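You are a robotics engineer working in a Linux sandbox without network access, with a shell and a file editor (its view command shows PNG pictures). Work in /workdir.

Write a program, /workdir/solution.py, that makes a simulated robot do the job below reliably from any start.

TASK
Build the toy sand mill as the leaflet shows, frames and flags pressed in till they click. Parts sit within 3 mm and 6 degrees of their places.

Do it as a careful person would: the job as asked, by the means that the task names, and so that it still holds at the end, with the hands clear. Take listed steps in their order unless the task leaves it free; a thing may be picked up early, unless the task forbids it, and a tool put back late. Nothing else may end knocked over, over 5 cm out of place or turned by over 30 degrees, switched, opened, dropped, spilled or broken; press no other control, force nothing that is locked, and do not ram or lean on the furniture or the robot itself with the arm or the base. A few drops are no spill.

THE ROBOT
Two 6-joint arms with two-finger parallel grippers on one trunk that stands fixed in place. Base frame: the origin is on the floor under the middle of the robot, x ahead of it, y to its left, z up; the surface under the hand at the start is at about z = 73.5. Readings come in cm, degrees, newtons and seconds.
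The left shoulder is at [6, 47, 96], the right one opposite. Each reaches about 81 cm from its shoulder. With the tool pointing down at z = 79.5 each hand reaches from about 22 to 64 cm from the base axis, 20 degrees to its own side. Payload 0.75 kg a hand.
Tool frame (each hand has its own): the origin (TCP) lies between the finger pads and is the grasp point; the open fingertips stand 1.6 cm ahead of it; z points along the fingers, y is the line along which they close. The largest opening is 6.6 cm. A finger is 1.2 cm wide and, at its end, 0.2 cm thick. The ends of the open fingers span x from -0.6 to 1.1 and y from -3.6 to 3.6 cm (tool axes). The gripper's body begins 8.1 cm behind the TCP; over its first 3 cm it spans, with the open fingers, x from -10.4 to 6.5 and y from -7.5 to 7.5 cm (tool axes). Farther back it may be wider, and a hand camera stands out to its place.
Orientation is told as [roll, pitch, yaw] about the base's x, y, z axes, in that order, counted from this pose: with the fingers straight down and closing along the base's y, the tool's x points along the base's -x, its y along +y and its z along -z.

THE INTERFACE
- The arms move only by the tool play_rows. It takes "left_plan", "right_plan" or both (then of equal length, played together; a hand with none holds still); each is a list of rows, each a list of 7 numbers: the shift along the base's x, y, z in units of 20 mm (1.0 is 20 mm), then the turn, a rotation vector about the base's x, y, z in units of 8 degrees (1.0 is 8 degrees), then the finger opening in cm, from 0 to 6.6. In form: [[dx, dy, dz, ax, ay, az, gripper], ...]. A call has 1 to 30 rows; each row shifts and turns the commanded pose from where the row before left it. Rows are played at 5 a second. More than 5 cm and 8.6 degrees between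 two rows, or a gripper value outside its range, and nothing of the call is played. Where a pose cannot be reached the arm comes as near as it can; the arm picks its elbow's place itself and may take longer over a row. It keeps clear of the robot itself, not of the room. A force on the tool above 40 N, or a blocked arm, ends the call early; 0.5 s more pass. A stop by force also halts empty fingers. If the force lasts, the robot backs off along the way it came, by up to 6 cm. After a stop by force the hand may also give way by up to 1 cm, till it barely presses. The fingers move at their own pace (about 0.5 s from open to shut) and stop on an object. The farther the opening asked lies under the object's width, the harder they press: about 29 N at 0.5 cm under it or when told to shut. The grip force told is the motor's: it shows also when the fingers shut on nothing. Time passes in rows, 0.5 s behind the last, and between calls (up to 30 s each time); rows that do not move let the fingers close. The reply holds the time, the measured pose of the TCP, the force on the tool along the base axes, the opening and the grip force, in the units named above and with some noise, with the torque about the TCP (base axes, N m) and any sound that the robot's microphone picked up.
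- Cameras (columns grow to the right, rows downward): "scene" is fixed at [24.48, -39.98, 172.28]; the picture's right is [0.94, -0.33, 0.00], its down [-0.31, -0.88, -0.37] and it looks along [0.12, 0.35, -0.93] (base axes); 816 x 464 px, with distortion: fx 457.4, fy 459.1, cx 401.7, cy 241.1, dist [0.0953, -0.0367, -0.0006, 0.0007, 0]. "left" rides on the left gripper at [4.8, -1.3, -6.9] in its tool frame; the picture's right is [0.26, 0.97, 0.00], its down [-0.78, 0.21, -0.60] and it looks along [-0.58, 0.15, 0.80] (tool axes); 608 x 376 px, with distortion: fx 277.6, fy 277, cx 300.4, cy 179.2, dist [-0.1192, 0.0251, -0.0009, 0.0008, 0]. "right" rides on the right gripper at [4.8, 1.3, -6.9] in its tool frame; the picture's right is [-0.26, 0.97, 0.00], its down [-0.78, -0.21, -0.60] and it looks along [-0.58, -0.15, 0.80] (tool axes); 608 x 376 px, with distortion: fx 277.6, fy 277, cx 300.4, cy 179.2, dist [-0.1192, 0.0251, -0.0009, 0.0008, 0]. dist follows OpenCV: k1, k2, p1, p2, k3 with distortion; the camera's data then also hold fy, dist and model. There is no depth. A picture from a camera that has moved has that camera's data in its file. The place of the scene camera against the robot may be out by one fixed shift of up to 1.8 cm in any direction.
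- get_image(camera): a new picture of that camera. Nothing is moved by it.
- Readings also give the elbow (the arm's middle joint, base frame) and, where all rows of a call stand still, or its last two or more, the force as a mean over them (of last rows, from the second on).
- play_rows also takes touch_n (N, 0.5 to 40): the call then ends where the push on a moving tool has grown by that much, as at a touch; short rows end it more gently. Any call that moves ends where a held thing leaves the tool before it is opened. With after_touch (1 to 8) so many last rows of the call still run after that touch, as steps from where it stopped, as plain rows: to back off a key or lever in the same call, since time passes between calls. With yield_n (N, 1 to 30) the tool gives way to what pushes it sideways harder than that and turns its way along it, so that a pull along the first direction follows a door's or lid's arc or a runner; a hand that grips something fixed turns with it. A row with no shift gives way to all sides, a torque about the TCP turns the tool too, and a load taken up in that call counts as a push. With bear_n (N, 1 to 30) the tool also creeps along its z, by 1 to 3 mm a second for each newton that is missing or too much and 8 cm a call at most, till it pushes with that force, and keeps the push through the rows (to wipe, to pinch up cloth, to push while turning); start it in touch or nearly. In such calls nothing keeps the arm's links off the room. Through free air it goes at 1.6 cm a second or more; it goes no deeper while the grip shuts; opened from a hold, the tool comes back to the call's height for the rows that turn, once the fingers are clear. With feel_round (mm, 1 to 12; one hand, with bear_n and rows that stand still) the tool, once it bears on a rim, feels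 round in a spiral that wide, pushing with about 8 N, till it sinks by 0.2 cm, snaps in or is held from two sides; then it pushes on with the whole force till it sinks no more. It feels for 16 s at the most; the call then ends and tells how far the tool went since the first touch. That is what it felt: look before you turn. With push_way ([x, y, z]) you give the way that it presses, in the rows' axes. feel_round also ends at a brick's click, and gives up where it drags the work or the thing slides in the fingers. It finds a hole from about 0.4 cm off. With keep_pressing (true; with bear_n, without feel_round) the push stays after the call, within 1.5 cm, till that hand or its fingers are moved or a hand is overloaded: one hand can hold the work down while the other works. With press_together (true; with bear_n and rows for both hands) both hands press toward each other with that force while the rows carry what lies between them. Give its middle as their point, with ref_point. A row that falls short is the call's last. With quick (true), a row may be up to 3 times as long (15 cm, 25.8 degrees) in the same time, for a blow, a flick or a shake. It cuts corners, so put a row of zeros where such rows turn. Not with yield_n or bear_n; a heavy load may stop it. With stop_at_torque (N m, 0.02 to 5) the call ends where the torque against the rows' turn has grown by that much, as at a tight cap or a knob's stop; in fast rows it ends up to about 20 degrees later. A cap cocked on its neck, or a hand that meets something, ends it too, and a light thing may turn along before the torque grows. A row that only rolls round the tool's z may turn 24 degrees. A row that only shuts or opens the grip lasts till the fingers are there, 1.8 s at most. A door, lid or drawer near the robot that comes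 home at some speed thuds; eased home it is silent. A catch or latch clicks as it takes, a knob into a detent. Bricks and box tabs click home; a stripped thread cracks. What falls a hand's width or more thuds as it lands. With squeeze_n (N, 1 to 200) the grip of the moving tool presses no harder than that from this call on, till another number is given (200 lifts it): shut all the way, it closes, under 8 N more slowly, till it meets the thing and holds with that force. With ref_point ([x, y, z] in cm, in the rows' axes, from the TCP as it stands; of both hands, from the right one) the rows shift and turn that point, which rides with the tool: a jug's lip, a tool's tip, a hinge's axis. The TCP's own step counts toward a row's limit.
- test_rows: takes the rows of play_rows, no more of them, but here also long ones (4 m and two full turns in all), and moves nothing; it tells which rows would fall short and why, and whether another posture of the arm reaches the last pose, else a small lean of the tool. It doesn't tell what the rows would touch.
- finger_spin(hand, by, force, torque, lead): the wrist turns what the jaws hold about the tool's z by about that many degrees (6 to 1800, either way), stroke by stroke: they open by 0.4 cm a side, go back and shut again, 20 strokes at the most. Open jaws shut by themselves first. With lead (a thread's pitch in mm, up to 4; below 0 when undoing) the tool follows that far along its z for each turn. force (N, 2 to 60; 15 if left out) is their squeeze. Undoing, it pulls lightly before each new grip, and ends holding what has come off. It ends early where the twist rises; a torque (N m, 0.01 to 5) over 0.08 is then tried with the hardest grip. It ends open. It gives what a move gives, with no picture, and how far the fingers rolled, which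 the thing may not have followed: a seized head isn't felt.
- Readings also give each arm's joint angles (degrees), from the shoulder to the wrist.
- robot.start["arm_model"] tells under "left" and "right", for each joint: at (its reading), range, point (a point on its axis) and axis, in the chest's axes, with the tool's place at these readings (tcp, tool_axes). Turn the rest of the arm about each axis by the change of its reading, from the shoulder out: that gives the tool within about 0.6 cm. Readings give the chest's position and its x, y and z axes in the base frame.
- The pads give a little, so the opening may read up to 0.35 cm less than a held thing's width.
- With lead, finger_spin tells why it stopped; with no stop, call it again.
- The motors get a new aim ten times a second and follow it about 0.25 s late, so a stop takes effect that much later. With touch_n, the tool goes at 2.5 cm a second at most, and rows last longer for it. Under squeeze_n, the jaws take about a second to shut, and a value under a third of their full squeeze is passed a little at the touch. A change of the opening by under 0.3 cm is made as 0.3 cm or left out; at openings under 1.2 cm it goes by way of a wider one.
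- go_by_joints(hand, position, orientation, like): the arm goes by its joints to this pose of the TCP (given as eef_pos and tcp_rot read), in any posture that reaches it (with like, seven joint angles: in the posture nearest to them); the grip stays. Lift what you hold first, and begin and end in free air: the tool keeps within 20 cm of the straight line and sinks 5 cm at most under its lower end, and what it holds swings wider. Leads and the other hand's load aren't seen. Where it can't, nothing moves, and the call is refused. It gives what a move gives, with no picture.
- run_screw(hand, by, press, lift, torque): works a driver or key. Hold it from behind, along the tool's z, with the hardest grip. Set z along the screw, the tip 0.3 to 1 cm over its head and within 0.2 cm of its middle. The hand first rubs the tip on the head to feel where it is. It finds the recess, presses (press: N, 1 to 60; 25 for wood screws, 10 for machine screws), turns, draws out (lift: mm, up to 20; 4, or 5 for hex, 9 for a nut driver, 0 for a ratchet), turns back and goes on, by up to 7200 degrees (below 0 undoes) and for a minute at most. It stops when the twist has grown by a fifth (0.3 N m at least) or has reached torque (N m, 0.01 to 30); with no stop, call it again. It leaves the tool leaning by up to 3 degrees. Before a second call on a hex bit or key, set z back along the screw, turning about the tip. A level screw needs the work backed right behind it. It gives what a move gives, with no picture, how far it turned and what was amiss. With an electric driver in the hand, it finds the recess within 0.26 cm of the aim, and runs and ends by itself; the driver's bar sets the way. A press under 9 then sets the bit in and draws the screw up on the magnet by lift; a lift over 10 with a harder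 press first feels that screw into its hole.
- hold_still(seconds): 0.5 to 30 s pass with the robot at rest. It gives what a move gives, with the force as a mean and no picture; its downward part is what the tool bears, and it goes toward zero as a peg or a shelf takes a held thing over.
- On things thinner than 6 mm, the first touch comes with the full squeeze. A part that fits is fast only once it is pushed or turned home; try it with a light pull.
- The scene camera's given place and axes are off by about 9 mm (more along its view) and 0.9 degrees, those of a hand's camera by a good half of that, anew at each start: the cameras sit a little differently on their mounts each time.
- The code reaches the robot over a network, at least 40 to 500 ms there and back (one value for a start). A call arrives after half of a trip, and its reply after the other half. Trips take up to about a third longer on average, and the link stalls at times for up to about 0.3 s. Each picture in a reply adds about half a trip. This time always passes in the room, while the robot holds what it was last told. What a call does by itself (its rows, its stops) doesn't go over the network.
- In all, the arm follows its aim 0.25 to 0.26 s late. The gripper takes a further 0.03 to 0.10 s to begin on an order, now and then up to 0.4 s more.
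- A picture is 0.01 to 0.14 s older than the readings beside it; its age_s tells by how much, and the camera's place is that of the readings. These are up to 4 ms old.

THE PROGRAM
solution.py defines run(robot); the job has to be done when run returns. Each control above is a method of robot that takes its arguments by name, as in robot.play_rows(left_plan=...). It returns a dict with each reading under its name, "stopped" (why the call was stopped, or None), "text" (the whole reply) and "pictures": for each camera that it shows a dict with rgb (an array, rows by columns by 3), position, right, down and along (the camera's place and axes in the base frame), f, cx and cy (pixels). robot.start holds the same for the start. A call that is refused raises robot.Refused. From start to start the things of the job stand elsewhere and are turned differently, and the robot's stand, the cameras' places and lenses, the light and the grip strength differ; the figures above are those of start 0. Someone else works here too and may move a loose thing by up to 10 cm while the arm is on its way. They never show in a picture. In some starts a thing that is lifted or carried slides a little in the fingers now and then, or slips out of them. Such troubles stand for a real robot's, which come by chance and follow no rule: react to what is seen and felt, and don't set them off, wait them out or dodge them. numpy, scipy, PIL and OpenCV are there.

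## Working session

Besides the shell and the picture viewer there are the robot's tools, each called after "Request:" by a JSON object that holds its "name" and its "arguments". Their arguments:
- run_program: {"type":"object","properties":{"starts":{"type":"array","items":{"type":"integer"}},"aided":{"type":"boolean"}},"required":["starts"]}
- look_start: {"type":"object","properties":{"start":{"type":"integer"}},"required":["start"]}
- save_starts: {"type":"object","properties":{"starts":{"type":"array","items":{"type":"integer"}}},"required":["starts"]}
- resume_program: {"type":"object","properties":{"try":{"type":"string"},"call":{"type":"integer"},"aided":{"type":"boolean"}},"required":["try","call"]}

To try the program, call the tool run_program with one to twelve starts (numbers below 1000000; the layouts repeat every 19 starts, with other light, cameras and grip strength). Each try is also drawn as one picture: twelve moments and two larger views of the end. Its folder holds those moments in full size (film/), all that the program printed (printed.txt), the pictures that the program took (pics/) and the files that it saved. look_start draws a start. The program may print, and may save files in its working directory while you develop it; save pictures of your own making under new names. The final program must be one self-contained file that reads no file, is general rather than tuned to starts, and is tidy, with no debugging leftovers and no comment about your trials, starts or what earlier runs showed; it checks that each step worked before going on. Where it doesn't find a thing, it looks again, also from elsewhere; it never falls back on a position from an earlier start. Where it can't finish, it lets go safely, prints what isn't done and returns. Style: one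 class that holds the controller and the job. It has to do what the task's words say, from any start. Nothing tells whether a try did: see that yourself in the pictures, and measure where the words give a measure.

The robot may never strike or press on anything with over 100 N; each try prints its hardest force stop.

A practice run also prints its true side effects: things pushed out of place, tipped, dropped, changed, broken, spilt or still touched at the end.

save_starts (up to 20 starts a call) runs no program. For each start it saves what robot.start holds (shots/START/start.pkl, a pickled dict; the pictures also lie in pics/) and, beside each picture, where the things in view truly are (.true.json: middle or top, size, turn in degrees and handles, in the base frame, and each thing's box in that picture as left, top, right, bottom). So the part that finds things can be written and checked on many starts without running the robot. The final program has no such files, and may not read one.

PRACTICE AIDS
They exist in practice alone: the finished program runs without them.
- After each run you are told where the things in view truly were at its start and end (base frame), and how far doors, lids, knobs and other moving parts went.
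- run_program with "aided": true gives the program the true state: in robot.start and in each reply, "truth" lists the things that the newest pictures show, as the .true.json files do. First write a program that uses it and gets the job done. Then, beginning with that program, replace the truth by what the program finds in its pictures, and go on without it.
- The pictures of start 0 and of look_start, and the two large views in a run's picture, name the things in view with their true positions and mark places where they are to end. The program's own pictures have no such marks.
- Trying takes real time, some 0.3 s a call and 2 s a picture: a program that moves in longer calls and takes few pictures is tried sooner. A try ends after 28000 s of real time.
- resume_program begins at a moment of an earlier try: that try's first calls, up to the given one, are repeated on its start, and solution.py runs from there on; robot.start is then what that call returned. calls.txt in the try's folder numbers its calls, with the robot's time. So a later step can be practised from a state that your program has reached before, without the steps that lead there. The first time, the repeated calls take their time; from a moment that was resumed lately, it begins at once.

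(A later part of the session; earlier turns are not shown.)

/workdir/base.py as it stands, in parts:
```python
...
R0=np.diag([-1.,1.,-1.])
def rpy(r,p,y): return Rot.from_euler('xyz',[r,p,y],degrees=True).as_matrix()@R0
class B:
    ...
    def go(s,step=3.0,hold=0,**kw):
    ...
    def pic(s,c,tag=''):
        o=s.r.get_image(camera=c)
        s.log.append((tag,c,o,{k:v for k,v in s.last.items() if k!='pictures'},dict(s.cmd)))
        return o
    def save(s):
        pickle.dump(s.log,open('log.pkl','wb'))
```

Request:
{"name": "run_program", "arguments": {"starts": [0], "aided": true}}

```text
start 0: the program ran to its end; ended at 30 s after 31 calls; force stops 0; side effects: none; picture: runs/003_start0/film.png
truly, at the start (base frame, cm): blue mill basin middle [46.7, -7.2, 74.3], turned -16.0 degrees; pink catch cup middle [42.4, 12.7, 75.3], turned -171.0 degrees; large yellow wheel middle [34.6, -27.7, 78.1], turned -90.0 degrees; green mill deck middle [31.9, 24.0, 75.0], turned 103.0 degrees; small purple wheel middle [44.1, -27.7, 77.4], turned -90.0 degrees; white mill deck middle [44.1, 29.7, 75.0], turned -95.0 degrees; red mill funnel middle [35.5, -39.5, 77.2], turned -90.0 degrees; yellow mill sieve middle [48.2, -40.4, 75.7], turned 5.0 degrees; tall red frame middle [53.0, 27.2, 79.6], turned -90.0 degrees; tall red frame middle [53.0, 15.6, 79.6], turned -90.0 degrees; short orange frame middle [53.0, 21.4, 78.5], turned -90.0 degrees; short orange frame middle [53.0, 9.8, 78.5], turned -90.0 degrees; green flag middle [58.4, -36.1, 74.5], turned 7.0 degrees; green flag middle [42.8, -44.4, 74.4], turned 34.0 degrees; frame board middle [44.0, 18.5, 74.5], turned -90.0 degrees; wheel board middle [44.0, -32.5, 76.0], turned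 -90.0 degrees
truly, at the end (base frame, cm): blue mill basin middle [46.7, -7.2, 74.3], turned -16.0 degrees; pink catch cup middle [42.4, 12.7, 75.3], turned -171.0 degrees; large yellow wheel middle [34.6, -27.7, 78.1], turned -90.0 degrees; green mill deck middle [31.9, 24.0, 75.0], turned 103.0 degrees; small purple wheel middle [44.1, -27.7, 77.4], turned -90.0 degrees; white mill deck middle [44.1, 29.7, 75.0], turned -95.0 degrees; red mill funnel middle [35.5, -39.5, 77.2], turned -90.0 degrees; yellow mill sieve middle [48.2, -40.4, 75.7], turned 5.0 degrees; tall red frame middle [53.0, 27.2, 79.6], turned -90.0 degrees; tall red frame middle [53.0, 15.6, 79.6], turned -90.0 degrees; short orange frame middle [53.0, 21.4, 78.5], turned -90.0 degrees; short orange frame middle [53.0, 9.8, 78.5], turned -90.0 degrees; green flag middle [58.4, -36.1, 74.5], turned 7.0 degrees; green flag middle [42.8, -44.4, 74.4], turned 34.0 degrees; frame board middle [44.0, 18.5, 74.5], turned -90.0 degrees; sand mill leaflet middle [74.6, -6.7, 86.8], turned -82.0 degrees
[9.41, 45.03, 126.29]
right_eef_pos: [39.95, -8.33, 104.83]
right_tcp_rot: [0.2, -24.4, 14.8]
right_wrist_force: [-3.7, -5.9, -2.1]
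right_moment: [-0.12, 0.23, -0.09]
right_width: 6.59
right_grasp_force: 0.0
right_joint angles: [54.5, 17.8, 0.0, 71.8, -15.9, 71.9, 42.1]
right_elbow: [14.6, -34.89, 122.79]
left joints allow a turn about the tool's z of: [200.0, -140.0]
right joints allow a turn about the tool's z of: [130.0, -210.0]
chest position: [0.01, 0.01, 95.98]
chest axes: [[1.0, 0.0, 0.0], [0.0, 1.0, 0.0], [0.0, 0.0, 1.0]]
dict_keys(['stopped', 'text', 'time', 'left_eef_pos', 'left_tcp_rot', 'left_wrist_force', 'left_moment', 'left_width', 'left_grasp_force', 'left_joint angles', 'left_elbow', 'right_eef_pos', 'right_tcp_rot', 'right_wrist_force', 'right_moment', 'right_width', 'right_grasp_force', 'right_joint angles', 'right_elbow', "left joints allow a turn about the tool's z of", "right joints allow a turn about the tool's z of", 'chest position', 'chest axes', 'truth', 'pictures']) dict_keys([])
taken
dict_keys(['stopped', 'text', 'taken', 'truth', 'pictures'])
[ 62. -16.  99.] [61.7, -16.31, 98.42] [0.2, -33.9, 12.0] [-11.3, -6.3, -1.4] [32.3, 37.7, 0.0, 54.4, -13.2, 56.4, 24.4]
[ 59. -16.  93.] [58.81, -16.3, 91.12] [-0.3, -32.9, 12.5] [13.0, 7.8, -1.4] [34.0, 35.6, 0.0, 71.9, -17.3, 43.0, 31.2]
[ 56. -16.  87.] [55.72, -16.3, 85.73] [-0.1, -33.4, 12.3] [7.7, 5.1, -2.1] [36.1, 35.0, 0.0, 84.4, -24.9, 32.1, 41.6]
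[62. -7. 99.] [61.4, -7.98, 98.42] [0.2, -34.3, 12.1] [-2.3, -2.3, 0.6] [39.5, 59.3, 0.0, 13.9, -15.3, 76.1, 26.9]
[59. -7. 93.] [58.19, -7.94, 90.74] [-0.6, -33.2, 12.6] [13.5, 12.9, -2.2] [41.6, 46.5, 0.0, 52.9, -20.1, 52.8, 37.3]
[56. -7. 87.] [55.01, -8.15, 85.06] [-0.7, -33.5, 12.6] [10.1, 10.0, -3.9] [43.8, 44.4, 0.0, 68.1, -26.5, 41.4, 47.4]
[62.  2. 99.] [57.35, -3.51, 98.61] [0.2, -34.9, 12.0] [1.2, 0.7, 2.3] [45.6, 57.2, 0.0, 17.9, -18.9, 75.4, 33.4]
[59.  2. 93.] [54.03, -3.51, 90.71] [-0.9, -33.3, 12.8] [12.3, 14.5, -1.3] [48.0, 47.1, 0.0, 51.8, -23.5, 55.7, 44.4]
[56.  2. 87.] [50.94, -3.75, 84.94] [-1.0, -33.6, 12.8] [10.2, 11.4, -4.8] [50.3, 45.5, 0.0, 66.4, -29.7, 45.0, 54.7]
[62. 11. 99.] [52.49, 0.69, 98.47] [0.0, -34.8, 12.5] [-7.2, -9.6, -2.0] [52.0, 56.3, 0.0, 20.0, -21.9, 76.6, 39.4]
[59. 11. 93.] [49.54, 0.41, 90.76] [-1.2, -33.6, 13.1] [11.7, 15.7, -2.2] [54.2, 47.8, 0.0, 50.6, -26.3, 58.7, 50.7]
[56. 11. 87.] [46.48, 0.21, 85.19] [-1.0, -33.9, 12.8] [8.8, 11.9, -2.5] [56.8, 46.4, 0.0, 64.3, -32.0, 48.9, 61.3]
```

```bash
cd /workdir; ls -R runs/003_start0 | head -80; cat runs/003_start0/calls.txt | head -20; head -30 runs/003_start0/printed.txt; cat > tmp/mont.py <<'E'
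import sys, cv2, numpy as np, glob, os
# mont.py out cols scale files...
out,cols,sc=sys.argv[1],int(sys.argv[2]),float(sys.argv[3])
ims=[]
for f in sys.argv[4:]:
    im=cv2.imread(f)
    im=cv2.resize(im,(int(608*sc),int(376*sc)),interpolation=cv2.INTER_CUBIC)
    if 'scene' not in f and os.environ.get('ROT','1')=='1': im=im[::-1,::-1].copy()
    cv2.putText(im,os.path.basename(f)[:-4],(5,18),0,0.55,(0,255,255),1)
    ims.append(im)
while len(ims)%cols: ims.append(ims[0]*0)
cv2.imwrite(out,np.vstack([np.hstack(ims[i:i+cols]) for i in range(0,len(ims),cols)]))
E
python3 tmp/mont.py tmp/m.png 3 1 runs/003_start0/pics/*right.png
```

```text
runs/003_start0:
calls.txt
film
film.png
log.pkl
pics
printed.txt
solution.py

runs/003_start0/film:
00_0s.png
01_3s.png
02_3s.png
03_8s.png
04_14s.png
05_14s.png
06_19s.png
07_19s.png
08_25s.png
09_30s.png
10_30s.png
11_30s.png

runs/003_start0/pics:
000_left.json
000_left.png
000_right.json
000_right.png
000_scene.json
000_scene.png
002_right.json
002_right.png
003_scene.json
003_scene.png
005_right.json
005_right.png
007_right.json
007_right.png
010_right.json
010_right.png
013_right.json
013_right.png
016_right.json
016_right.png
018_right.json
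018_right.png
021_right.json
021_right.png
024_right.json
024_right.png
026_right.json
026_right.png
030_right.json
030_right.png
032_right.json
032_right.png
034_right.json
034_right.png
1 2.3 s play_rows
2 2.4 s get_image
3 2.7 s get_image
4 5.2 s play_rows
5 5.4 s get_image
6 6.8 s play_rows
7 6.9 s get_image
8 8.3 s play_rows
9 8.5 s get_image
10 10.2 s play_rows
11 11.9 s play_rows
12 12.1 s get_image
13 13.5 s play_rows
14 13.7 s get_image
15 15.0 s play_rows
16 15.2 s get_image
17 17.0 s play_rows
18 18.4 s play_rows
19 18.6 s get_image
20 19.9 s play_rows
time: 2.3
left_eef_pos: [35.13, 29.99, 105.13]
left_tcp_rot: [-0.1, 0.5, 0.0]
left_wrist_force: [7.2, -4.5, 2.9]
left_moment: [0.18, 0.2, 0.06]
left_width: 6.59
left_grasp_force: 0.0
left_joint angles: [30.1, -3.8, 0.0, 96.2, 0.4, 88.1, 30.0]
left_elbow: [9.41, 45.03, 126.29]
right_eef_pos: [39.95, -8.33, 104.83]
right_tcp_rot: [0.2, -24.4, 14.8]
right_wrist_force: [-3.7, -5.9, -2.1]
right_moment: [-0.12, 0.23, -0.09]
right_width: 6.59
right_grasp_force: 0.0
right_joint angles: [54.5, 17.8, 0.0, 71.8, -15.9, 71.9, 42.1]
right_elbow: [14.6, -34.89, 122.79]
left joints allow a turn about the tool's z of: [200.0, -140.0]
right joints allow a turn about the tool's z of: [130.0, -210.0]
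chest position: [0.01, 0.01, 95.98]
chest axes: [[1.0, 0.0, 0.0], [0.0, 1.0, 0.0], [0.0, 0.0, 1.0]]
dict_keys(['stopped', 'text', 'time', 'left_eef_pos', 'left_tcp_rot', 'left_wrist_force', 'left_moment', 'left_width', 'left_grasp_force', 'left_joint angles', 'left_elbow', 'right_eef_pos', 'right_tcp_rot', 'right_wrist_force', 'right_moment', 'right_width', 'right_grasp_force', 'right_joint angles', 'right_elbow', "left joints allow a turn about the tool's z of", "right joints allow a turn about the tool's z of", 'chest position', 'chest axes', 'truth', 'pictures']) dict_keys([])
taken
dict_keys(['stopped', 'text', 'taken', 'truth', 'pictures'])
[ 62. -16.  99.] [61.7, -16.31, 98.42] [0.2, -33.9, 12.0] [-11.3, -6.3, -1.4] [32.3, 37.7, 0.0, 54.4, -13.2, 56.4, 24.4]
[ 59. -16.  93.] [58.81, -16.3, 91.12] [-0.3, -32.9, 12.5] [13.0, 7.8, -1.4] [34.0, 35.6, 0.0, 71.9, -17.3, 43.0, 31.2]
[ 56. -16.  87.] [55.72, -16.3, 85.73] [-0.1, -33.4, 12.3] [7.7, 5.1, -2.1] [36.1, 35.0, 0.0, 84.4, -24.9, 32.1, 41.6]
[62. -7. 99.] [61.4, -7.98, 98.42] [0.2, -34.3, 12.1] [-2.3, -2.3, 0.6] [39.5, 59.3, 0.0, 13.9, -15.3, 76.1, 26.9]
[59. -7. 93.] [58.19, -7.94, 90.74] [-0.6, -33.2, 12.6] [13.5, 12.9, -2.2] [41.6, 46.5, 0.0, 52.9, -20.1, 52.8, 37.3]
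[56. -7. 87.] [55.01, -8.15, 85.06] [-0.7, -33.5, 12.6] [10.1, 10.0, -3.9] [43.8, 44.4, 0.0, 68.1, -26.5, 41.4, 47.4]
```

View /workdir/tmp/m.png

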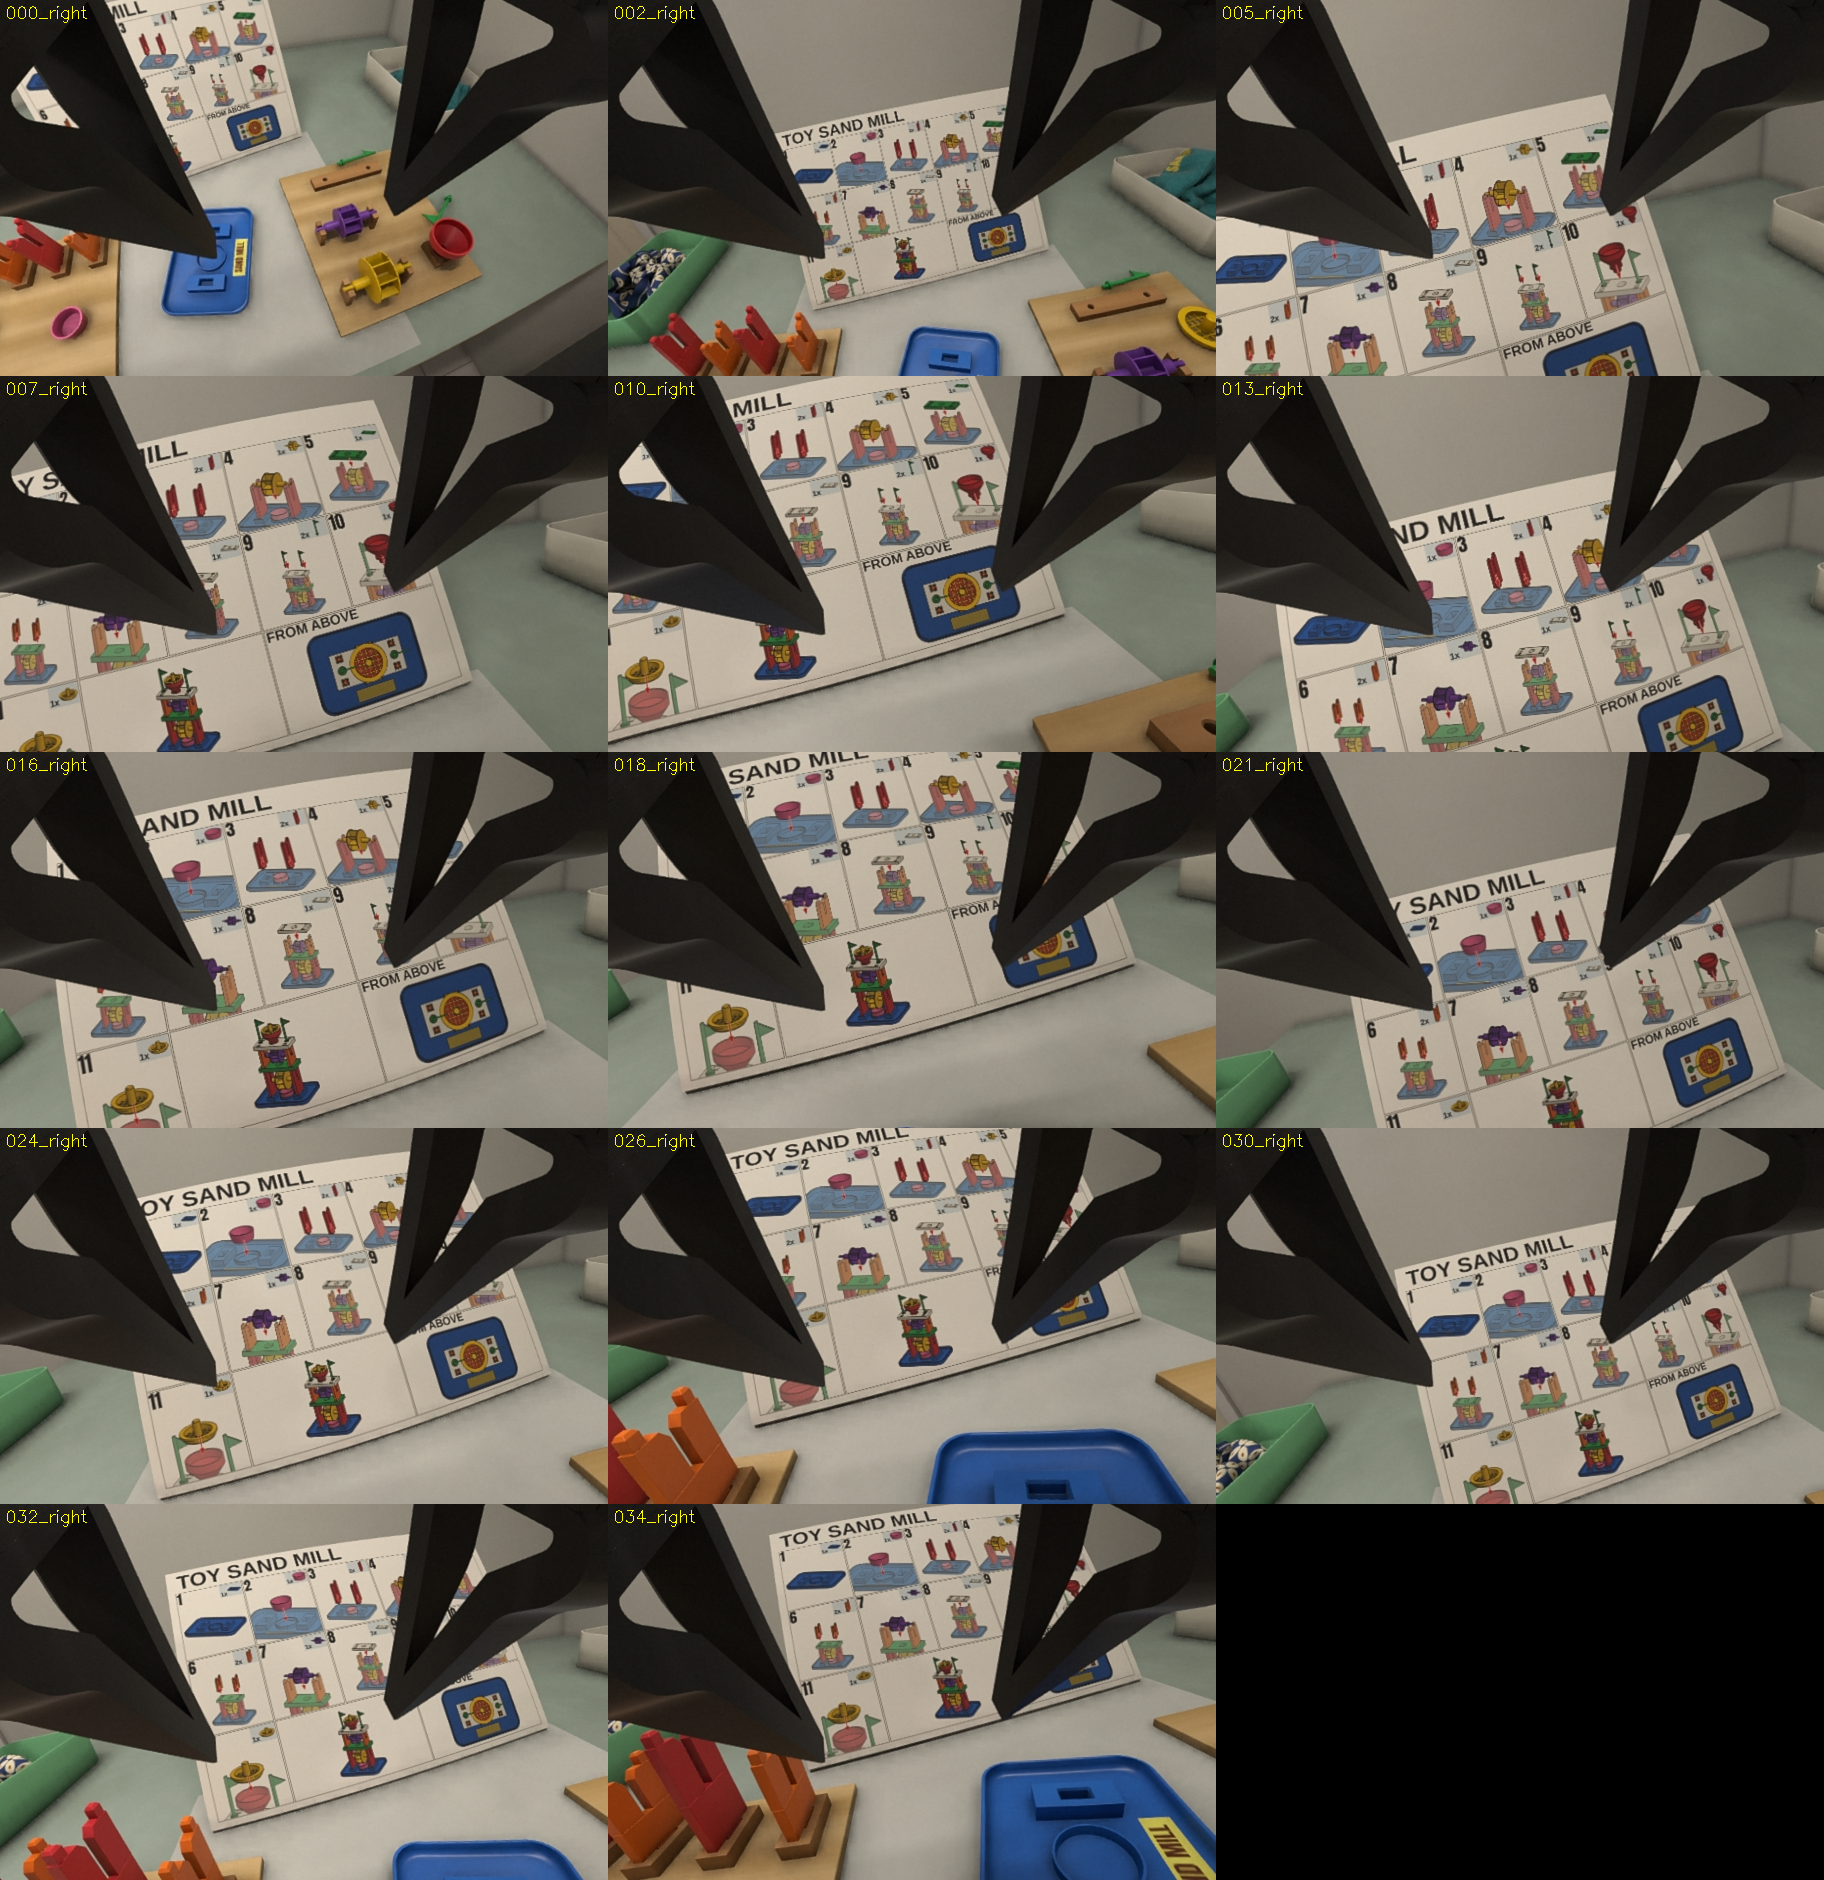

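View /workdir/runs/003_start0/film.png

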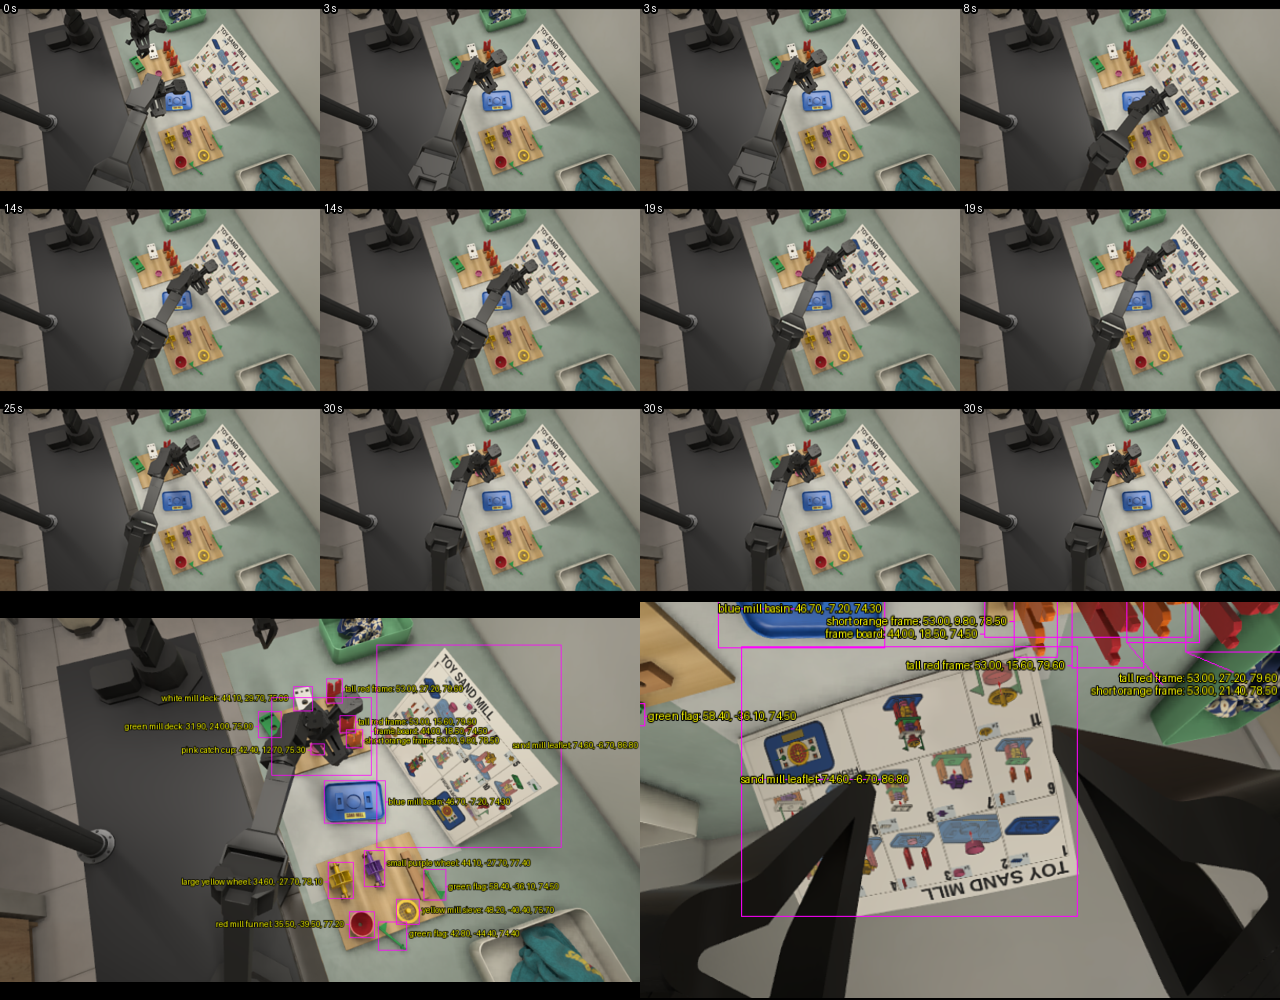

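```bash
cd /workdir; cat > tmp/crop.py <<'E'
import sys, cv2, numpy as np, os
# crop.py out cols size  file:cx:cy:half ...   (coords in rotated picture for hand cams unless ROT=0)
out,cols,size=sys.argv[1],int(sys.argv[2]),int(sys.argv[3])
ims=[]
for a in sys.argv[4:]:
    f,cx,cy,h=a.split(':'); cx,cy,h=float(cx),float(cy),float(h)
    im=cv2.imread(f)
    if 'scene' not in f and 'film' not in f and os.environ.get('ROT','1')=='1': im=im[::-1,::-1].copy()
    s=size/2/h
    M=np.array([[s,0,size/2-cx*s],[0,s,size/2-cy*s]])
    im=cv2.warpAffine(im,M,(size,size),flags=cv2.INTER_CUBIC)
    g=float(os.environ.get('GAM','1'))
    if g!=1: im=(255*(im/255.)**g).astype(np.uint8)
    cv2.putText(im,os.path.basename(f)[:-4],(5,14),0,0.45,(0,255,255),1)
    ims.append(im)
while len(ims)%cols: ims.append(ims[0]*0)
cv2.imwrite(out,np.vstack([np.hstack(ims[i:i+cols]) for i in range(0,len(ims),cols)]))
E
P=runs/003_start0/pics; python3 tmp/crop.py tmp/m.png 3 450 $P/007_right.png:367:287:65 $P/007_right.png:187:335:50 $P/005_right.png:400:275:50 $P/005_right.png:320:295:45 $P/005_right.png:365:180:45 $P/018_right.png:125:285:50
```

```text
(no output)
```

View /workdir/tmp/m.png

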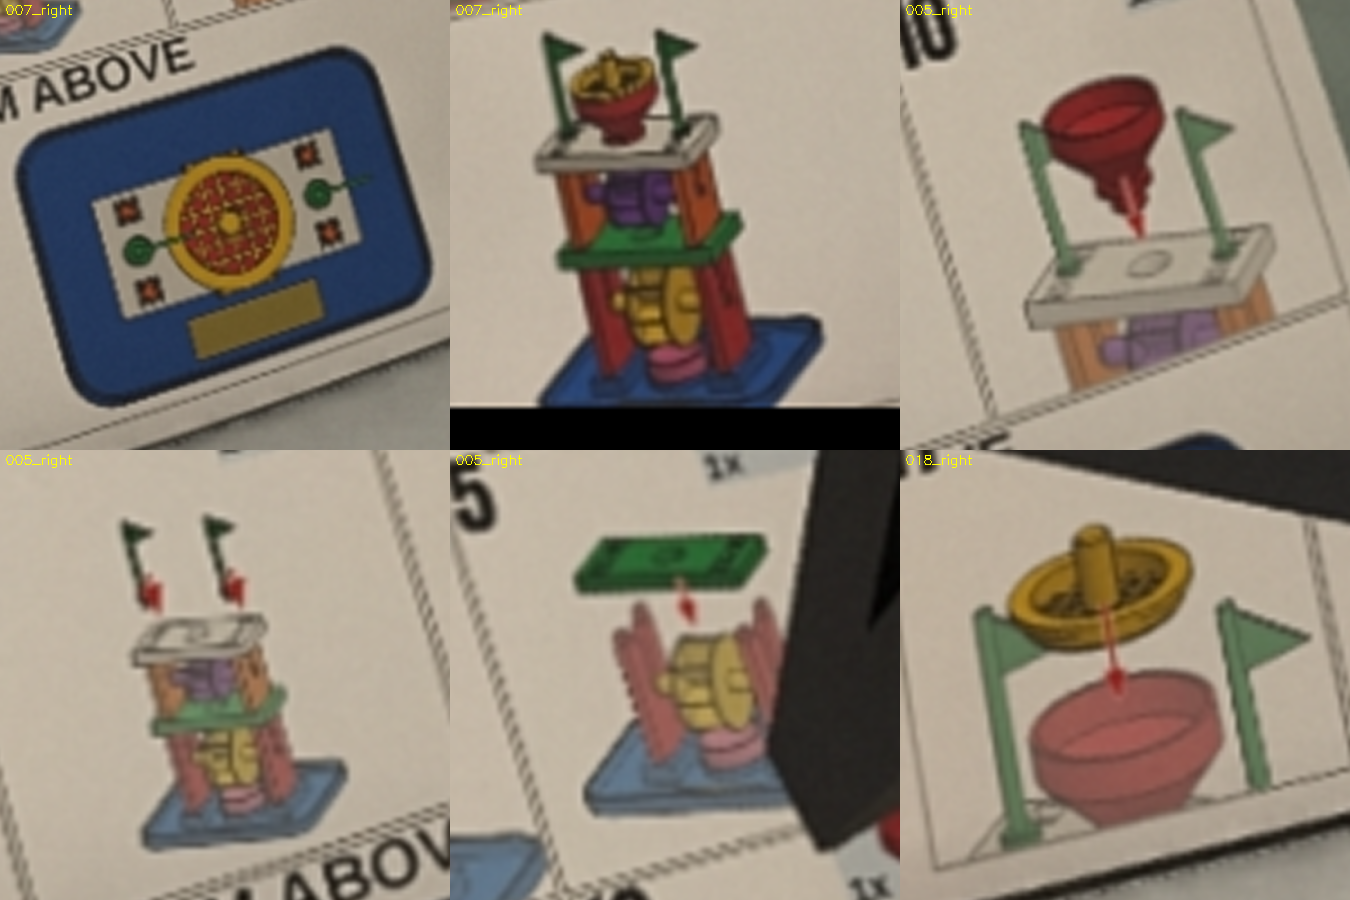

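```bash
cd /workdir; cat > kin.py <<'E'
import numpy as np
from scipy.spatial.transform import Rotation as Rot
def rx(a): return Rot.from_euler('x',a,degrees=True).as_matrix()
def ry(a): return Rot.from_euler('y',a,degrees=True).as_matrix()
def rz(a): return Rot.from_euler('z',a,degrees=True).as_matrix()
L1=np.hypot(30,5.955); A1=np.degrees(np.arctan2(5.955,30)); L2=30.; L3=19.975
SG={'left':-1,'right':1}
def fk(h,q):
    s=SG[h]; p=np.array([6,-47*s,96.])
    R=rz(s*q[0])@ry(q[1]); p=p+R@[5.955,0,30]
    R=R@ry(q[2]); p=p+R@[0,0,L2]
    R=R@rz(s*q[3])@ry(q[4])@rz(s*q[5])
    return p+R@[0,0,L3],R
def ik(h,p,R):
    s=SG[h]; w=np.array(p)-R[:,2]*L3-[6,-47*s,96.]
    az=np.degrees(np.arctan2(w[1],w[0])); d=np.linalg.norm(w)
    if d>59.5: return None
    a=np.degrees(np.arccos((L1**2+d*d-L2**2)/(2*L1*d)))
    e=np.degrees(np.arccos((d*d-L1**2-L2**2)/(2*L1*L2)))
    q2=np.degrees(np.arctan2(np.hypot(w[0],w[1]),w[2]))-a-A1; q3=e+A1
    M=(rz(az)@ry(q2+q3)).T@R
    q4,q5,q6=Rot.from_matrix(M).as_euler('ZYZ',degrees=True)
    return np.array([s*az,q2,q3,s*q4,q5,s*q6])
E
python3 -c "
from kin import *
import pickle
for s in (0,5,7):
  d=pickle.load(open(f'shots/{s}/start.pkl','rb'))
  for h in SG:
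    m=d['arm_model'][h]; q=np.delete(m['at'],2)
    p,R=fk(h,q); print(p-[0,0,96]-m['tcp'],np.abs(R.T-m['tool_axes']).max(),ik(h,p,R)-q, p-d[h+'_eef_pos'])
    c=d['pictures'][h]
    from base import rpy
    Rt=rpy(*d[h+'_tcp_rot']); print('   ',np.abs(Rt-R).max(), Rt.T@(c['position']-d[h+'_eef_pos']), (R.T@np.array([c['right'],c['down'],c['along']]).T).T.round(4).tolist())
"

```

```text
[-0.01205831 -0.00057173 -0.00154314] 0.0008527897002124237 [ 0.00000000e+00  7.10542736e-15 -2.84217094e-14  7.63278329e-16
  0.00000000e+00  7.10542736e-15] [ 0.00794169 -0.01057173 -0.00154314]
    0.001585903907374417 [ 4.70044116 -1.23342472 -6.93674393] [[0.2576, 0.9663, -0.0001], [-0.7757, 0.2067, -0.5962], [-0.5761, 0.1537, 0.8028]]
[-0.00850976  0.00015259  0.00155468] 0.0008077597144378456 [ 0.00000000e+00  1.50990331e-14  1.42108547e-14  1.28508315e-14
  0.00000000e+00 -7.10542736e-15] [ 0.00149024 -0.01984741  0.00155468]
    0.0014812242160639096 [ 4.77359851  1.3140929  -6.95033935] [[-0.2558, 0.9668, -0.0002], [-0.7758, -0.2053, -0.5966], [-0.5767, -0.1524, 0.8025]]
[-0.00418782  0.00263206  0.004657  ] 0.0008592429809125904 [-7.10542736e-15 -2.13162821e-14  4.97379915e-14  6.22765728e-16
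 -1.42108547e-14  7.10542736e-15] [ 0.01581218 -0.01736794  0.014657  ]
    0.00025944371612323606 [ 4.68591767 -1.22513531 -6.9514113 ] [[0.2561, 0.9666, 0.0006], [-0.7754, 0.2058, -0.5969], [-0.5772, 0.1525, 0.8023]]
[-0.00929089  0.00097298 -0.00562552] 0.0008332473350303998 [-5.32907052e-15  0.00000000e+00 -2.84217094e-14 -1.72084569e-15
  0.00000000e+00 -1.77635684e-15] [-0.01929089 -0.00902702  0.00437448]
    0.0015101052304196806 [ 4.51776353  1.21361643 -6.52173657] [[-0.2569, 0.9664, 0.0008], [-0.7753, -0.2057, -0.5972], [-0.577, -0.1541, 0.8022]]Traceback (most recent call last):
  File "<string>", line 8, in <module>
    p,R=fk(h,q); print(p-[0,0,96]-m['tcp'],np.abs(R.T-m['tool_axes']).max(),ik(h,p,R)-q, p-d[h+'_eef_pos'])
                                                                            ~~~~~~~~~^~
TypeError: unsupported operand type(s) for -: 'NoneType' and 'float'
```

```bash
cd /workdir; sed -i 's/d>59.5/d>60.5/' kin.py; cat > tmp/f.py <<'E'
import sys; sys.path.insert(0,'.')
from kin import *
import pickle,cv2
out=[]
for h in SG:
  acc=np.zeros((376,608,3),np.uint8); P=[]
  for s in range(19):
    d=pickle.load(open(f'shots/{s}/start.pkl','rb'))
    m=d['arm_model'][h]; q=np.delete(m['at'],2)
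    p,R=fk(h,q); c=d['pictures'][h]
    P.append(R.T@(c['position']-p))
    v=cv2.GaussianBlur(c['rgb'],(0,0),0.7).max(2)
    mk=(v<45).astype(np.uint8)
    cs,_=cv2.findContours(mk,cv2.RETR_LIST,cv2.CHAIN_APPROX_NONE)
    cv2.drawContours(acc,[x for x in cs if len(x)>150],-1,[int(x) for x in np.random.randint(80,255,3)],1)
  P=np.array(P); print(h,P.mean(0),P.std(0))
  out.append(acc)
cv2.imwrite('tmp/m.png',np.hstack(out))
E
python3 tmp/f.py
cat > e2.py <<'E'
CAM={'left':np.array([4.8,-1.3,-6.9]),'right':np.array([4.8,1.3,-6.9])}
def view(h,pt,dist,az,tilt):
    # tool pose that puts pt at dist ahead of the TCP
    R=rz(az)@ry(-tilt)@R0
    return np.array(pt)-R@[-0.35*dist,0,dist],R
def run(robot):
    b=B(robot)
    T={}
    for t in robot.start['truth']: T.setdefault(t['name'],[]).append(t)
    b.go(right=([35,-30,103],R0),left=([35,25,103],R0))
    jobs={'left':[('pink catch cup',0,5),('green mill deck',0,6),('white mill deck',0,6),('short orange frame',1,9),('tall red frame',0,10)],
      'right':[('blue mill basin',0,7),('large yellow wheel',0,7.5),('small purple wheel',0,7.5),('red mill funnel',0,6.5),('yellow mill sieve',0,6),('green flag',0,8),('green flag',1,8)]}
    for h in jobs:
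        for name,i,dist in jobs[h]:
            c=np.array(T[name][i]['centre']); rad=np.degrees(np.arctan2(c[1]+47*SG[h],c[0]-6))
            first=True
            for daz,tilt in ((-80,0),(-35,15),(0,25),(0,-15),(35,15),(80,0),(150,0)):
                p,R=view(h,c,dist,rad+daz,tilt)
                p[2]+=1
                ok=False
                for lean in (0,10,20):
                    Rl=Rot.from_rotvec(np.radians(-lean)*(rz(rad)@[0,1,0])).as_matrix()
                    p2,R2=c+Rl@(p-c),Rl@R
                    if ik(h,p2+[0,0,4],R2) is not None: ok=True; break
                if not ok: continue
                if first:
                    b.go(**{h:(b.cmd[h][0]+[0,0,4],)}); b.go(**{h:(p2+[0,0,4],R2)}); first=False
                o=b.go(**{h:(p2,R2)})
                print(name,daz,tilt,lean,p2.round(2),o[h+'_eef_pos'],o[h+'_wrist_force'],(np.delete(o[h+'_joint angles'],2)-ik(h,p2,R2)).round(1))
                b.pic(h,name)
        b.go(**{h:(b.cmd[h][0]+[-4,0,6],)})
        b.go(**{h:([30,-35*SG[h],103],R0)})
    b.save()
E
cat base.py kin.py e2.py > solution.py
```

```text
left [ 4.77690108 -1.26799275 -6.92577297] [0.07694889 0.05057975 0.02576502]
right [ 4.74682818  1.26262516 -6.90093647] [0.06958335 0.05268839 0.10934854]
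```

View /workdir/tmp/m.png

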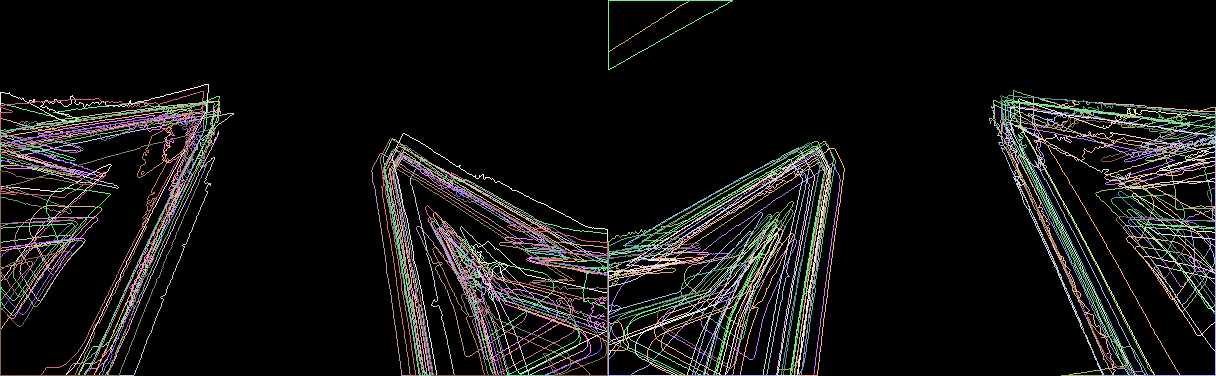

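Request:
{"name": "run_program", "arguments": {"starts": [6,14], "aided": true}}

```text
start 6: the program ran to its end; ended at 210 s after 197 calls; force stops 1, the hardest at 40 N; side effects: none; picture: runs/004_start6/film.png
truly, at the start (base frame, cm): blue mill basin middle [42.0, -1.7, 74.3], turned 64.0 degrees; pink catch cup middle [33.7, 14.3, 75.3], turned 150.0 degrees; large yellow wheel middle [29.6, -22.7, 78.1], turned -90.0 degrees; green mill deck middle [47.6, 40.5, 74.6], turned 88.0 degrees; small purple wheel middle [39.1, -22.7, 77.4], turned -90.0 degrees; white mill deck middle [35.9, 31.6, 75.0], turned -47.0 degrees; red mill funnel middle [31.8, -40.7, 76.0], turned 93.0 degrees; yellow mill sieve middle [42.3, -43.9, 74.8], turned -122.0 degrees; tall red frame middle [48.0, 32.2, 79.6], turned -90.0 degrees; tall red frame middle [48.0, 20.6, 79.6], turned -90.0 degrees; short orange frame middle [48.0, 26.4, 78.5], turned -90.0 degrees; short orange frame middle [48.0, 14.8, 78.5], turned -90.0 degrees; green flag middle [61.6, -30.8, 73.9], turned -88.0 degrees; green flag middle [42.9, -32.2, 74.8], turned -108.0 degrees; wheel board middle [39.0, -27.5, 76.0], turned -90.0 degrees; frame board middle [39.0, 23.5, 74.5], turned -90.0 degrees
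truly, at the end (base frame, cm): blue mill basin middle [42.0, -1.7, 74.3], turned 64.0 degrees; pink catch cup middle [33.4, 14.4, 75.3], turned 150.0 degrees; large yellow wheel middle [29.6, -22.7, 78.1], turned -90.0 degrees; green mill deck middle [47.4, 40.6, 74.6], turned 87.0 degrees; small purple wheel middle [39.1, -22.7, 77.4], turned -90.0 degrees; white mill deck middle [35.7, 31.7, 75.0], turned -47.0 degrees; red mill funnel middle [31.8, -40.7, 76.0], turned 93.0 degrees; tall red frame middle [47.8, 32.2, 79.6], turned -90.0 degrees; tall red frame middle [47.7, 24.2, 78.3], turned -90.0 degrees; short orange frame middle [47.8, 27.7, 78.5], turned -90.0 degrees; short orange frame middle [47.7, 14.8, 78.5], turned -90.0 degrees; green flag middle [61.6, -30.8, 73.9], turned -88.0 degrees; green flag middle [42.9, -32.2, 74.8], turned -108.0 degrees; frame board middle [38.8, 23.6, 74.5], turned -90.0 degrees; wheel board middle [39.0, -27.5, 76.0], turned -90.0 degrees; sand mill leaflet middle [68.9, 1.7, 86.8], turned -90.0 degrees
2, 78.97] [-5.0, -6.4, -1.5] [  37.2   58.7 -107.1   22.6   70.3 -239.3]
yellow mill sieve 0 25 0 [ 37.88 -44.28  80.35] [40.17, -3.4, 78.34] [13.6, 18.0, -3.8] [  47.2   62.7 -119.3   -0.4   95.2 -175.3]
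yellow mill sieve 0 -15 0 [ 41.83 -43.94  82.14] [40.3, -2.93, 79.93] [-10.3, -13.3, 1.4] [ 4.720e+01  4.470e+01 -8.190e+01  1.000e-01  3.480e+01 -1.753e+02]
yellow mill sieve 35 15 0 [ 39.55 -46.2   81.05] [40.01, -3.42, 78.38] [14.6, 16.5, -4.6] [  57.    58.6 -105.7  -23.    69.8 -111.2]
yellow mill sieve 80 0 0 [ 42.11 -45.99  81.8 ] [39.96, -3.38, 78.44] [13.4, 17.5, -4.7] [ 50.6  52.  -90.6  -0.4  52.4 -91.9]
yellow mill sieve 150 0 0 [ 44.2  -44.79  81.8 ] [39.85, -3.28, 78.48] [-1.1, -0.9, -3.1] [ 49.1  48.9 -85.4  -0.4  50.2 -23.6]
green flag -80 0 0 [ 60.36 -28.29  82.9 ] [39.86, -3.25, 78.33] [13.3, 17.8, -4.8] [  33.4   14.8  -19.6   -0.4   18.4 -257.9]
green flag -35 15 0 [ 57.08 -29.26  81.9 ] [39.79, -3.34, 78.31] [-1.8, -1.9, -3.6] [  29.8   29.9  -51.7   11.7   46.3 -223.8]
green flag 0 25 0 [ 55.92 -32.46  80.97] [39.68, -3.27, 78.3] [14.2, 18.1, -4.8] [  36.6   37.2  -70.6   -1.3   72.  -175.2]
green flag 0 -15 10 [ 59.42 -31.43  83.1 ] [40.08, -2.63, 80.74] [-9.8, -11.6, 5.1] [  36.6   15.   -24.5   -1.1   16.7 -175.2]
green flag 35 15 0 [ 58.61 -34.52  81.9 ] [39.72, -3.07, 78.96] [9.6, 12.7, -1.4] [  43.2   30.6  -54.4  -13.9   48.3 -126.7]
green flag 80 0 0 [ 61.9  -33.58  82.9 ] [39.68, -3.03, 78.97] [-5.1, -8.4, -1.2] [ 39.5  14.8 -20.8  -1.2  19.7 -92.6]
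green flag 150 0 10 [ 62.78 -31.91  83.18] [39.59, -2.99, 78.94] [10.6, 13.1, -1.8] [ 38.4  21.1 -32.9  -1.9  35.5 -23.7]
green flag -80 0 0 [ 41.42 -29.82  83.8 ] [39.41, -3.11, 79.1] [10.9, 13.9, -1.4] [  27.4   48.4  -80.4   -1.6   45.7 -259.3]
green flag -35 15 0 [ 38.25 -31.11  82.8 ] [39.14, -3.22, 78.42] [13.0, 18.9, -4.1] [  21.5   56.5  -96.3   17.5   63.2 -236. ]
green flag 0 25 0 [ 37.41 -34.4   81.87] [38.88, -3.23, 78.46] [13.9, 19.0, -5.0] [  32.1   60.9 -109.7   -2.6   88.  -175.3]
green flag 0 -15 0 [ 42.31 -32.44  84.25] [39.13, -2.69, 80.01] [-11.2, -15.2, 0.8] [  32.1   40.5  -69.    -2.2   27.  -175.1]
green flag 35 15 0 [ 40.29 -36.2   82.8 ] [38.85, -3.11, 78.52] [13.1, 18.2, -3.8] [  42.4   56.7  -96.9  -21.8   64.  -114.5]
green flag 80 0 0 [ 43.48 -34.94  83.8 ] [38.85, -3.11, 78.53] [7.4, 8.9, -5.2] [ 36.2  48.3 -78.9  -2.3  45.1 -91.3]
green flag 150 0 0 [ 45.67 -32.6   83.8 ] [38.73, -3.1, 78.56] [8.1, 11.0, -3.3] [ 34.2  43.5 -70.6  -2.5  41.5 -23.4]

start 14: the program ran to its end; ended at 149 s after 195 calls; force stops 1, the hardest at 40 N; side effects: none; picture: runs/004_start14/film.png
truly, at the start (base frame, cm): blue mill basin middle [54.8, -2.2, 74.3], turned 158.0 degrees; pink catch cup middle [44.2, 12.3, 75.3], turned -45.0 degrees; large yellow wheel middle [31.9, -26.4, 78.1], turned -79.0 degrees; green mill deck middle [37.4, 28.0, 75.0], turned -94.0 degrees; small purple wheel middle [41.2, -24.5, 77.4], turned -79.0 degrees; white mill deck middle [49.8, 40.6, 74.1], turned 167.0 degrees; red mill funnel middle [36.1, -46.2, 75.4], turned 21.0 degrees; yellow mill sieve middle [50.3, -41.3, 75.3], turned -180.0 degrees; tall red frame middle [53.0, 32.2, 79.6], turned -90.0 degrees; tall red frame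 middle [53.0, 20.6, 79.6], turned -90.0 degrees; short orange frame middle [53.0, 26.4, 78.5], turned -90.0 degrees; short orange frame middle [53.0, 14.8, 78.5], turned -90.0 degrees; green flag middle [64.7, -22.0, 73.9], turned -88.0 degrees; green flag middle [41.5, -33.3, 74.8], turned -86.0 degrees; frame board middle [44.0, 23.5, 74.5], turned -90.0 degrees; wheel board middle [42.1, -29.2, 76.0], turned -79.0 degrees
truly, at the end (base frame, cm): blue mill basin middle [54.8, -2.2, 74.3], turned 158.0 degrees; pink catch cup middle [44.2, 12.3, 75.3], turned -45.0 degrees; large yellow wheel middle [31.9, -26.4, 78.1], turned -79.0 degrees; green mill deck middle [37.4, 28.0, 75.0], turned -94.0 degrees; small purple wheel middle [41.2, -24.5, 77.4], turned -79.0 degrees; white mill deck middle [49.8, 40.6, 74.1], turned 167.0 degrees; red mill funnel middle [36.1, -46.2, 75.4], turned 21.0 degrees; yellow mill sieve middle [50.3, -41.3, 75.3], turned -180.0 degrees; tall red frame middle [53.0, 32.2, 79.6], turned -90.0 degrees; tall red frame middle [53.0, 20.6, 79.6], turned -90.0 degrees; short orange frame middle [53.0, 26.4, 78.5], turned -90.0 degrees; short orange frame middle [53.0, 14.8, 78.5], turned -90.0 degrees; green flag middle [64.7, -22.0, 73.9], turned -88.0 degrees; green flag middle [41.5, -33.3, 74.8], turned -86.0 degrees; frame board middle [44.0, 23.5, 74.5], turned -90.0 degrees; wheel board middle [42.1, -29.2, 76.0], turned -79.0 degrees
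.55] [51.42, -5.77, 80.53] [14.4, 11.7, -2.4] [  26.3   45.1  -85.4   20.3   45.7 -231.3]
yellow mill sieve 0 25 0 [ 45.9  -41.87  80.85] [51.42, -5.77, 80.55] [8.3, 7.1, -2.6] [  34.    50.2  -99.7    2.8   70.2 -175.3]
yellow mill sieve 0 -15 0 [ 49.83 -41.36  82.64] [52.12, -4.94, 86.12] [-23.2, -20.9, 12.9] [  33.9   29.3  -64.4    3.6   12.3 -175.3]
yellow mill sieve 35 15 0 [ 47.65 -43.71  81.55] [52.17, -4.89, 86.42] [-22.2, -18.8, 13.0] [  41.5   45.5  -97.2  -13.8   53.5 -119.3]
yellow mill sieve 80 0 0 [ 50.2 -43.4  82.3] [52.18, -4.89, 86.43] [-15.6, -14.2, 13.5] [ 36.5  37.7 -79.7   3.7  33.9 -92.6]
yellow mill sieve 150 0 0 [ 52.24 -42.11  82.3 ] [52.29, -4.93, 86.72] [-11.0, -10.1, 16.3] [ 35.2  35.  -75.4   3.4  32.  -23.8]
green flag -80 0 10 [ 61.74 -20.26  82.68] [50.98, -6.07, 79.39] [14.3, 12.0, -3.5] [  15.4   10.   -14.1    3.9   11.7 -258. ]
green flag -35 15 0 [ 60.03 -21.01  81.9 ] [50.93, -5.9, 79.5] [-0.7, -0.9, -3.3] [  12.5   16.5  -29.3   14.2   21.2 -220.3]
green flag 0 25 0 [ 59.25 -24.32  80.97] [51.0, -5.82, 79.67] [-2.7, -1.8, -2.5] [  18.3   27.7  -55.8    3.2   50.2 -175.2]
green flag 0 -15 20 [ 61.18 -23.5   82.57] [51.92, -5.03, 84.51] [-26.9, -25.3, 11.4] [  18.3    9.2  -21.6    3.2   10.8 -175.2]
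green flag 35 15 0 [ 62.17 -26.05  81.9 ] [52.07, -4.87, 86.09] [-23.1, -22.7, 13.7] [  24.2   15.   -38.4   -7.8   26.6 -130. ]
green flag 80 0 10 [ 63.9  -25.34  82.68] [51.76, -5.04, 84.47] [-25.1, -21.4, 9.6] [ 21.2   8.6 -20.8   2.5  15.7 -92.4]
green flag 150 0 20 [ 64.51 -23.6   83.19] [51.84, -4.82, 85.86] [-26.6, -23.8, 12.7] [ 20.2  14.9 -36.3   2.   34.1 -23.5]
green flag -80 0 0 [ 40.05 -30.9   83.8 ] [51.21, -5.28, 80.63] [-2.9, -1.8, 4.3] [  16.6   51.2  -89.     2.4   33.5 -259.5]
green flag -35 15 0 [ 36.86 -32.15  82.8 ] [51.16, -5.29, 80.39] [-1.0, -1.3, 4.3] [  10.    59.2 -105.8   22.7   51.4 -237.5]
green flag 0 25 0 [ 35.98 -35.43  81.87] [51.14, -5.32, 80.31] [-0.1, -0.2, 4.4] [  20.8   64.6 -120.6    2.4   77.1 -175.3]
green flag 0 -15 0 [ 40.91 -33.53  84.25] [51.12, -5.33, 80.22] [0.5, -0.6, 3.8] [  20.8   43.7  -76.1    2.4   13.5 -175.3]
green flag 35 15 0 [ 38.84 -37.26  82.8 ] [51.11, -5.33, 80.21] [-0.7, -1.5, 3.8] [  31.6   59.3 -105.5  -17.9   51.3 -113.1]
green flag 80 0 0 [ 42.04 -36.05  83.8 ] [51.1, -5.33, 80.19] [0.4, -1.0, 3.6] [ 25.1  51.3 -88.3   2.4  33.2 -91.1]
green flag 150 0 0 [ 44.27 -33.73  83.8 ] [51.22, -5.08, 81.2] [-21.4, -19.3, 5.3] [ 22.9  46.7 -82.4   2.4  31.  -23.4]
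```

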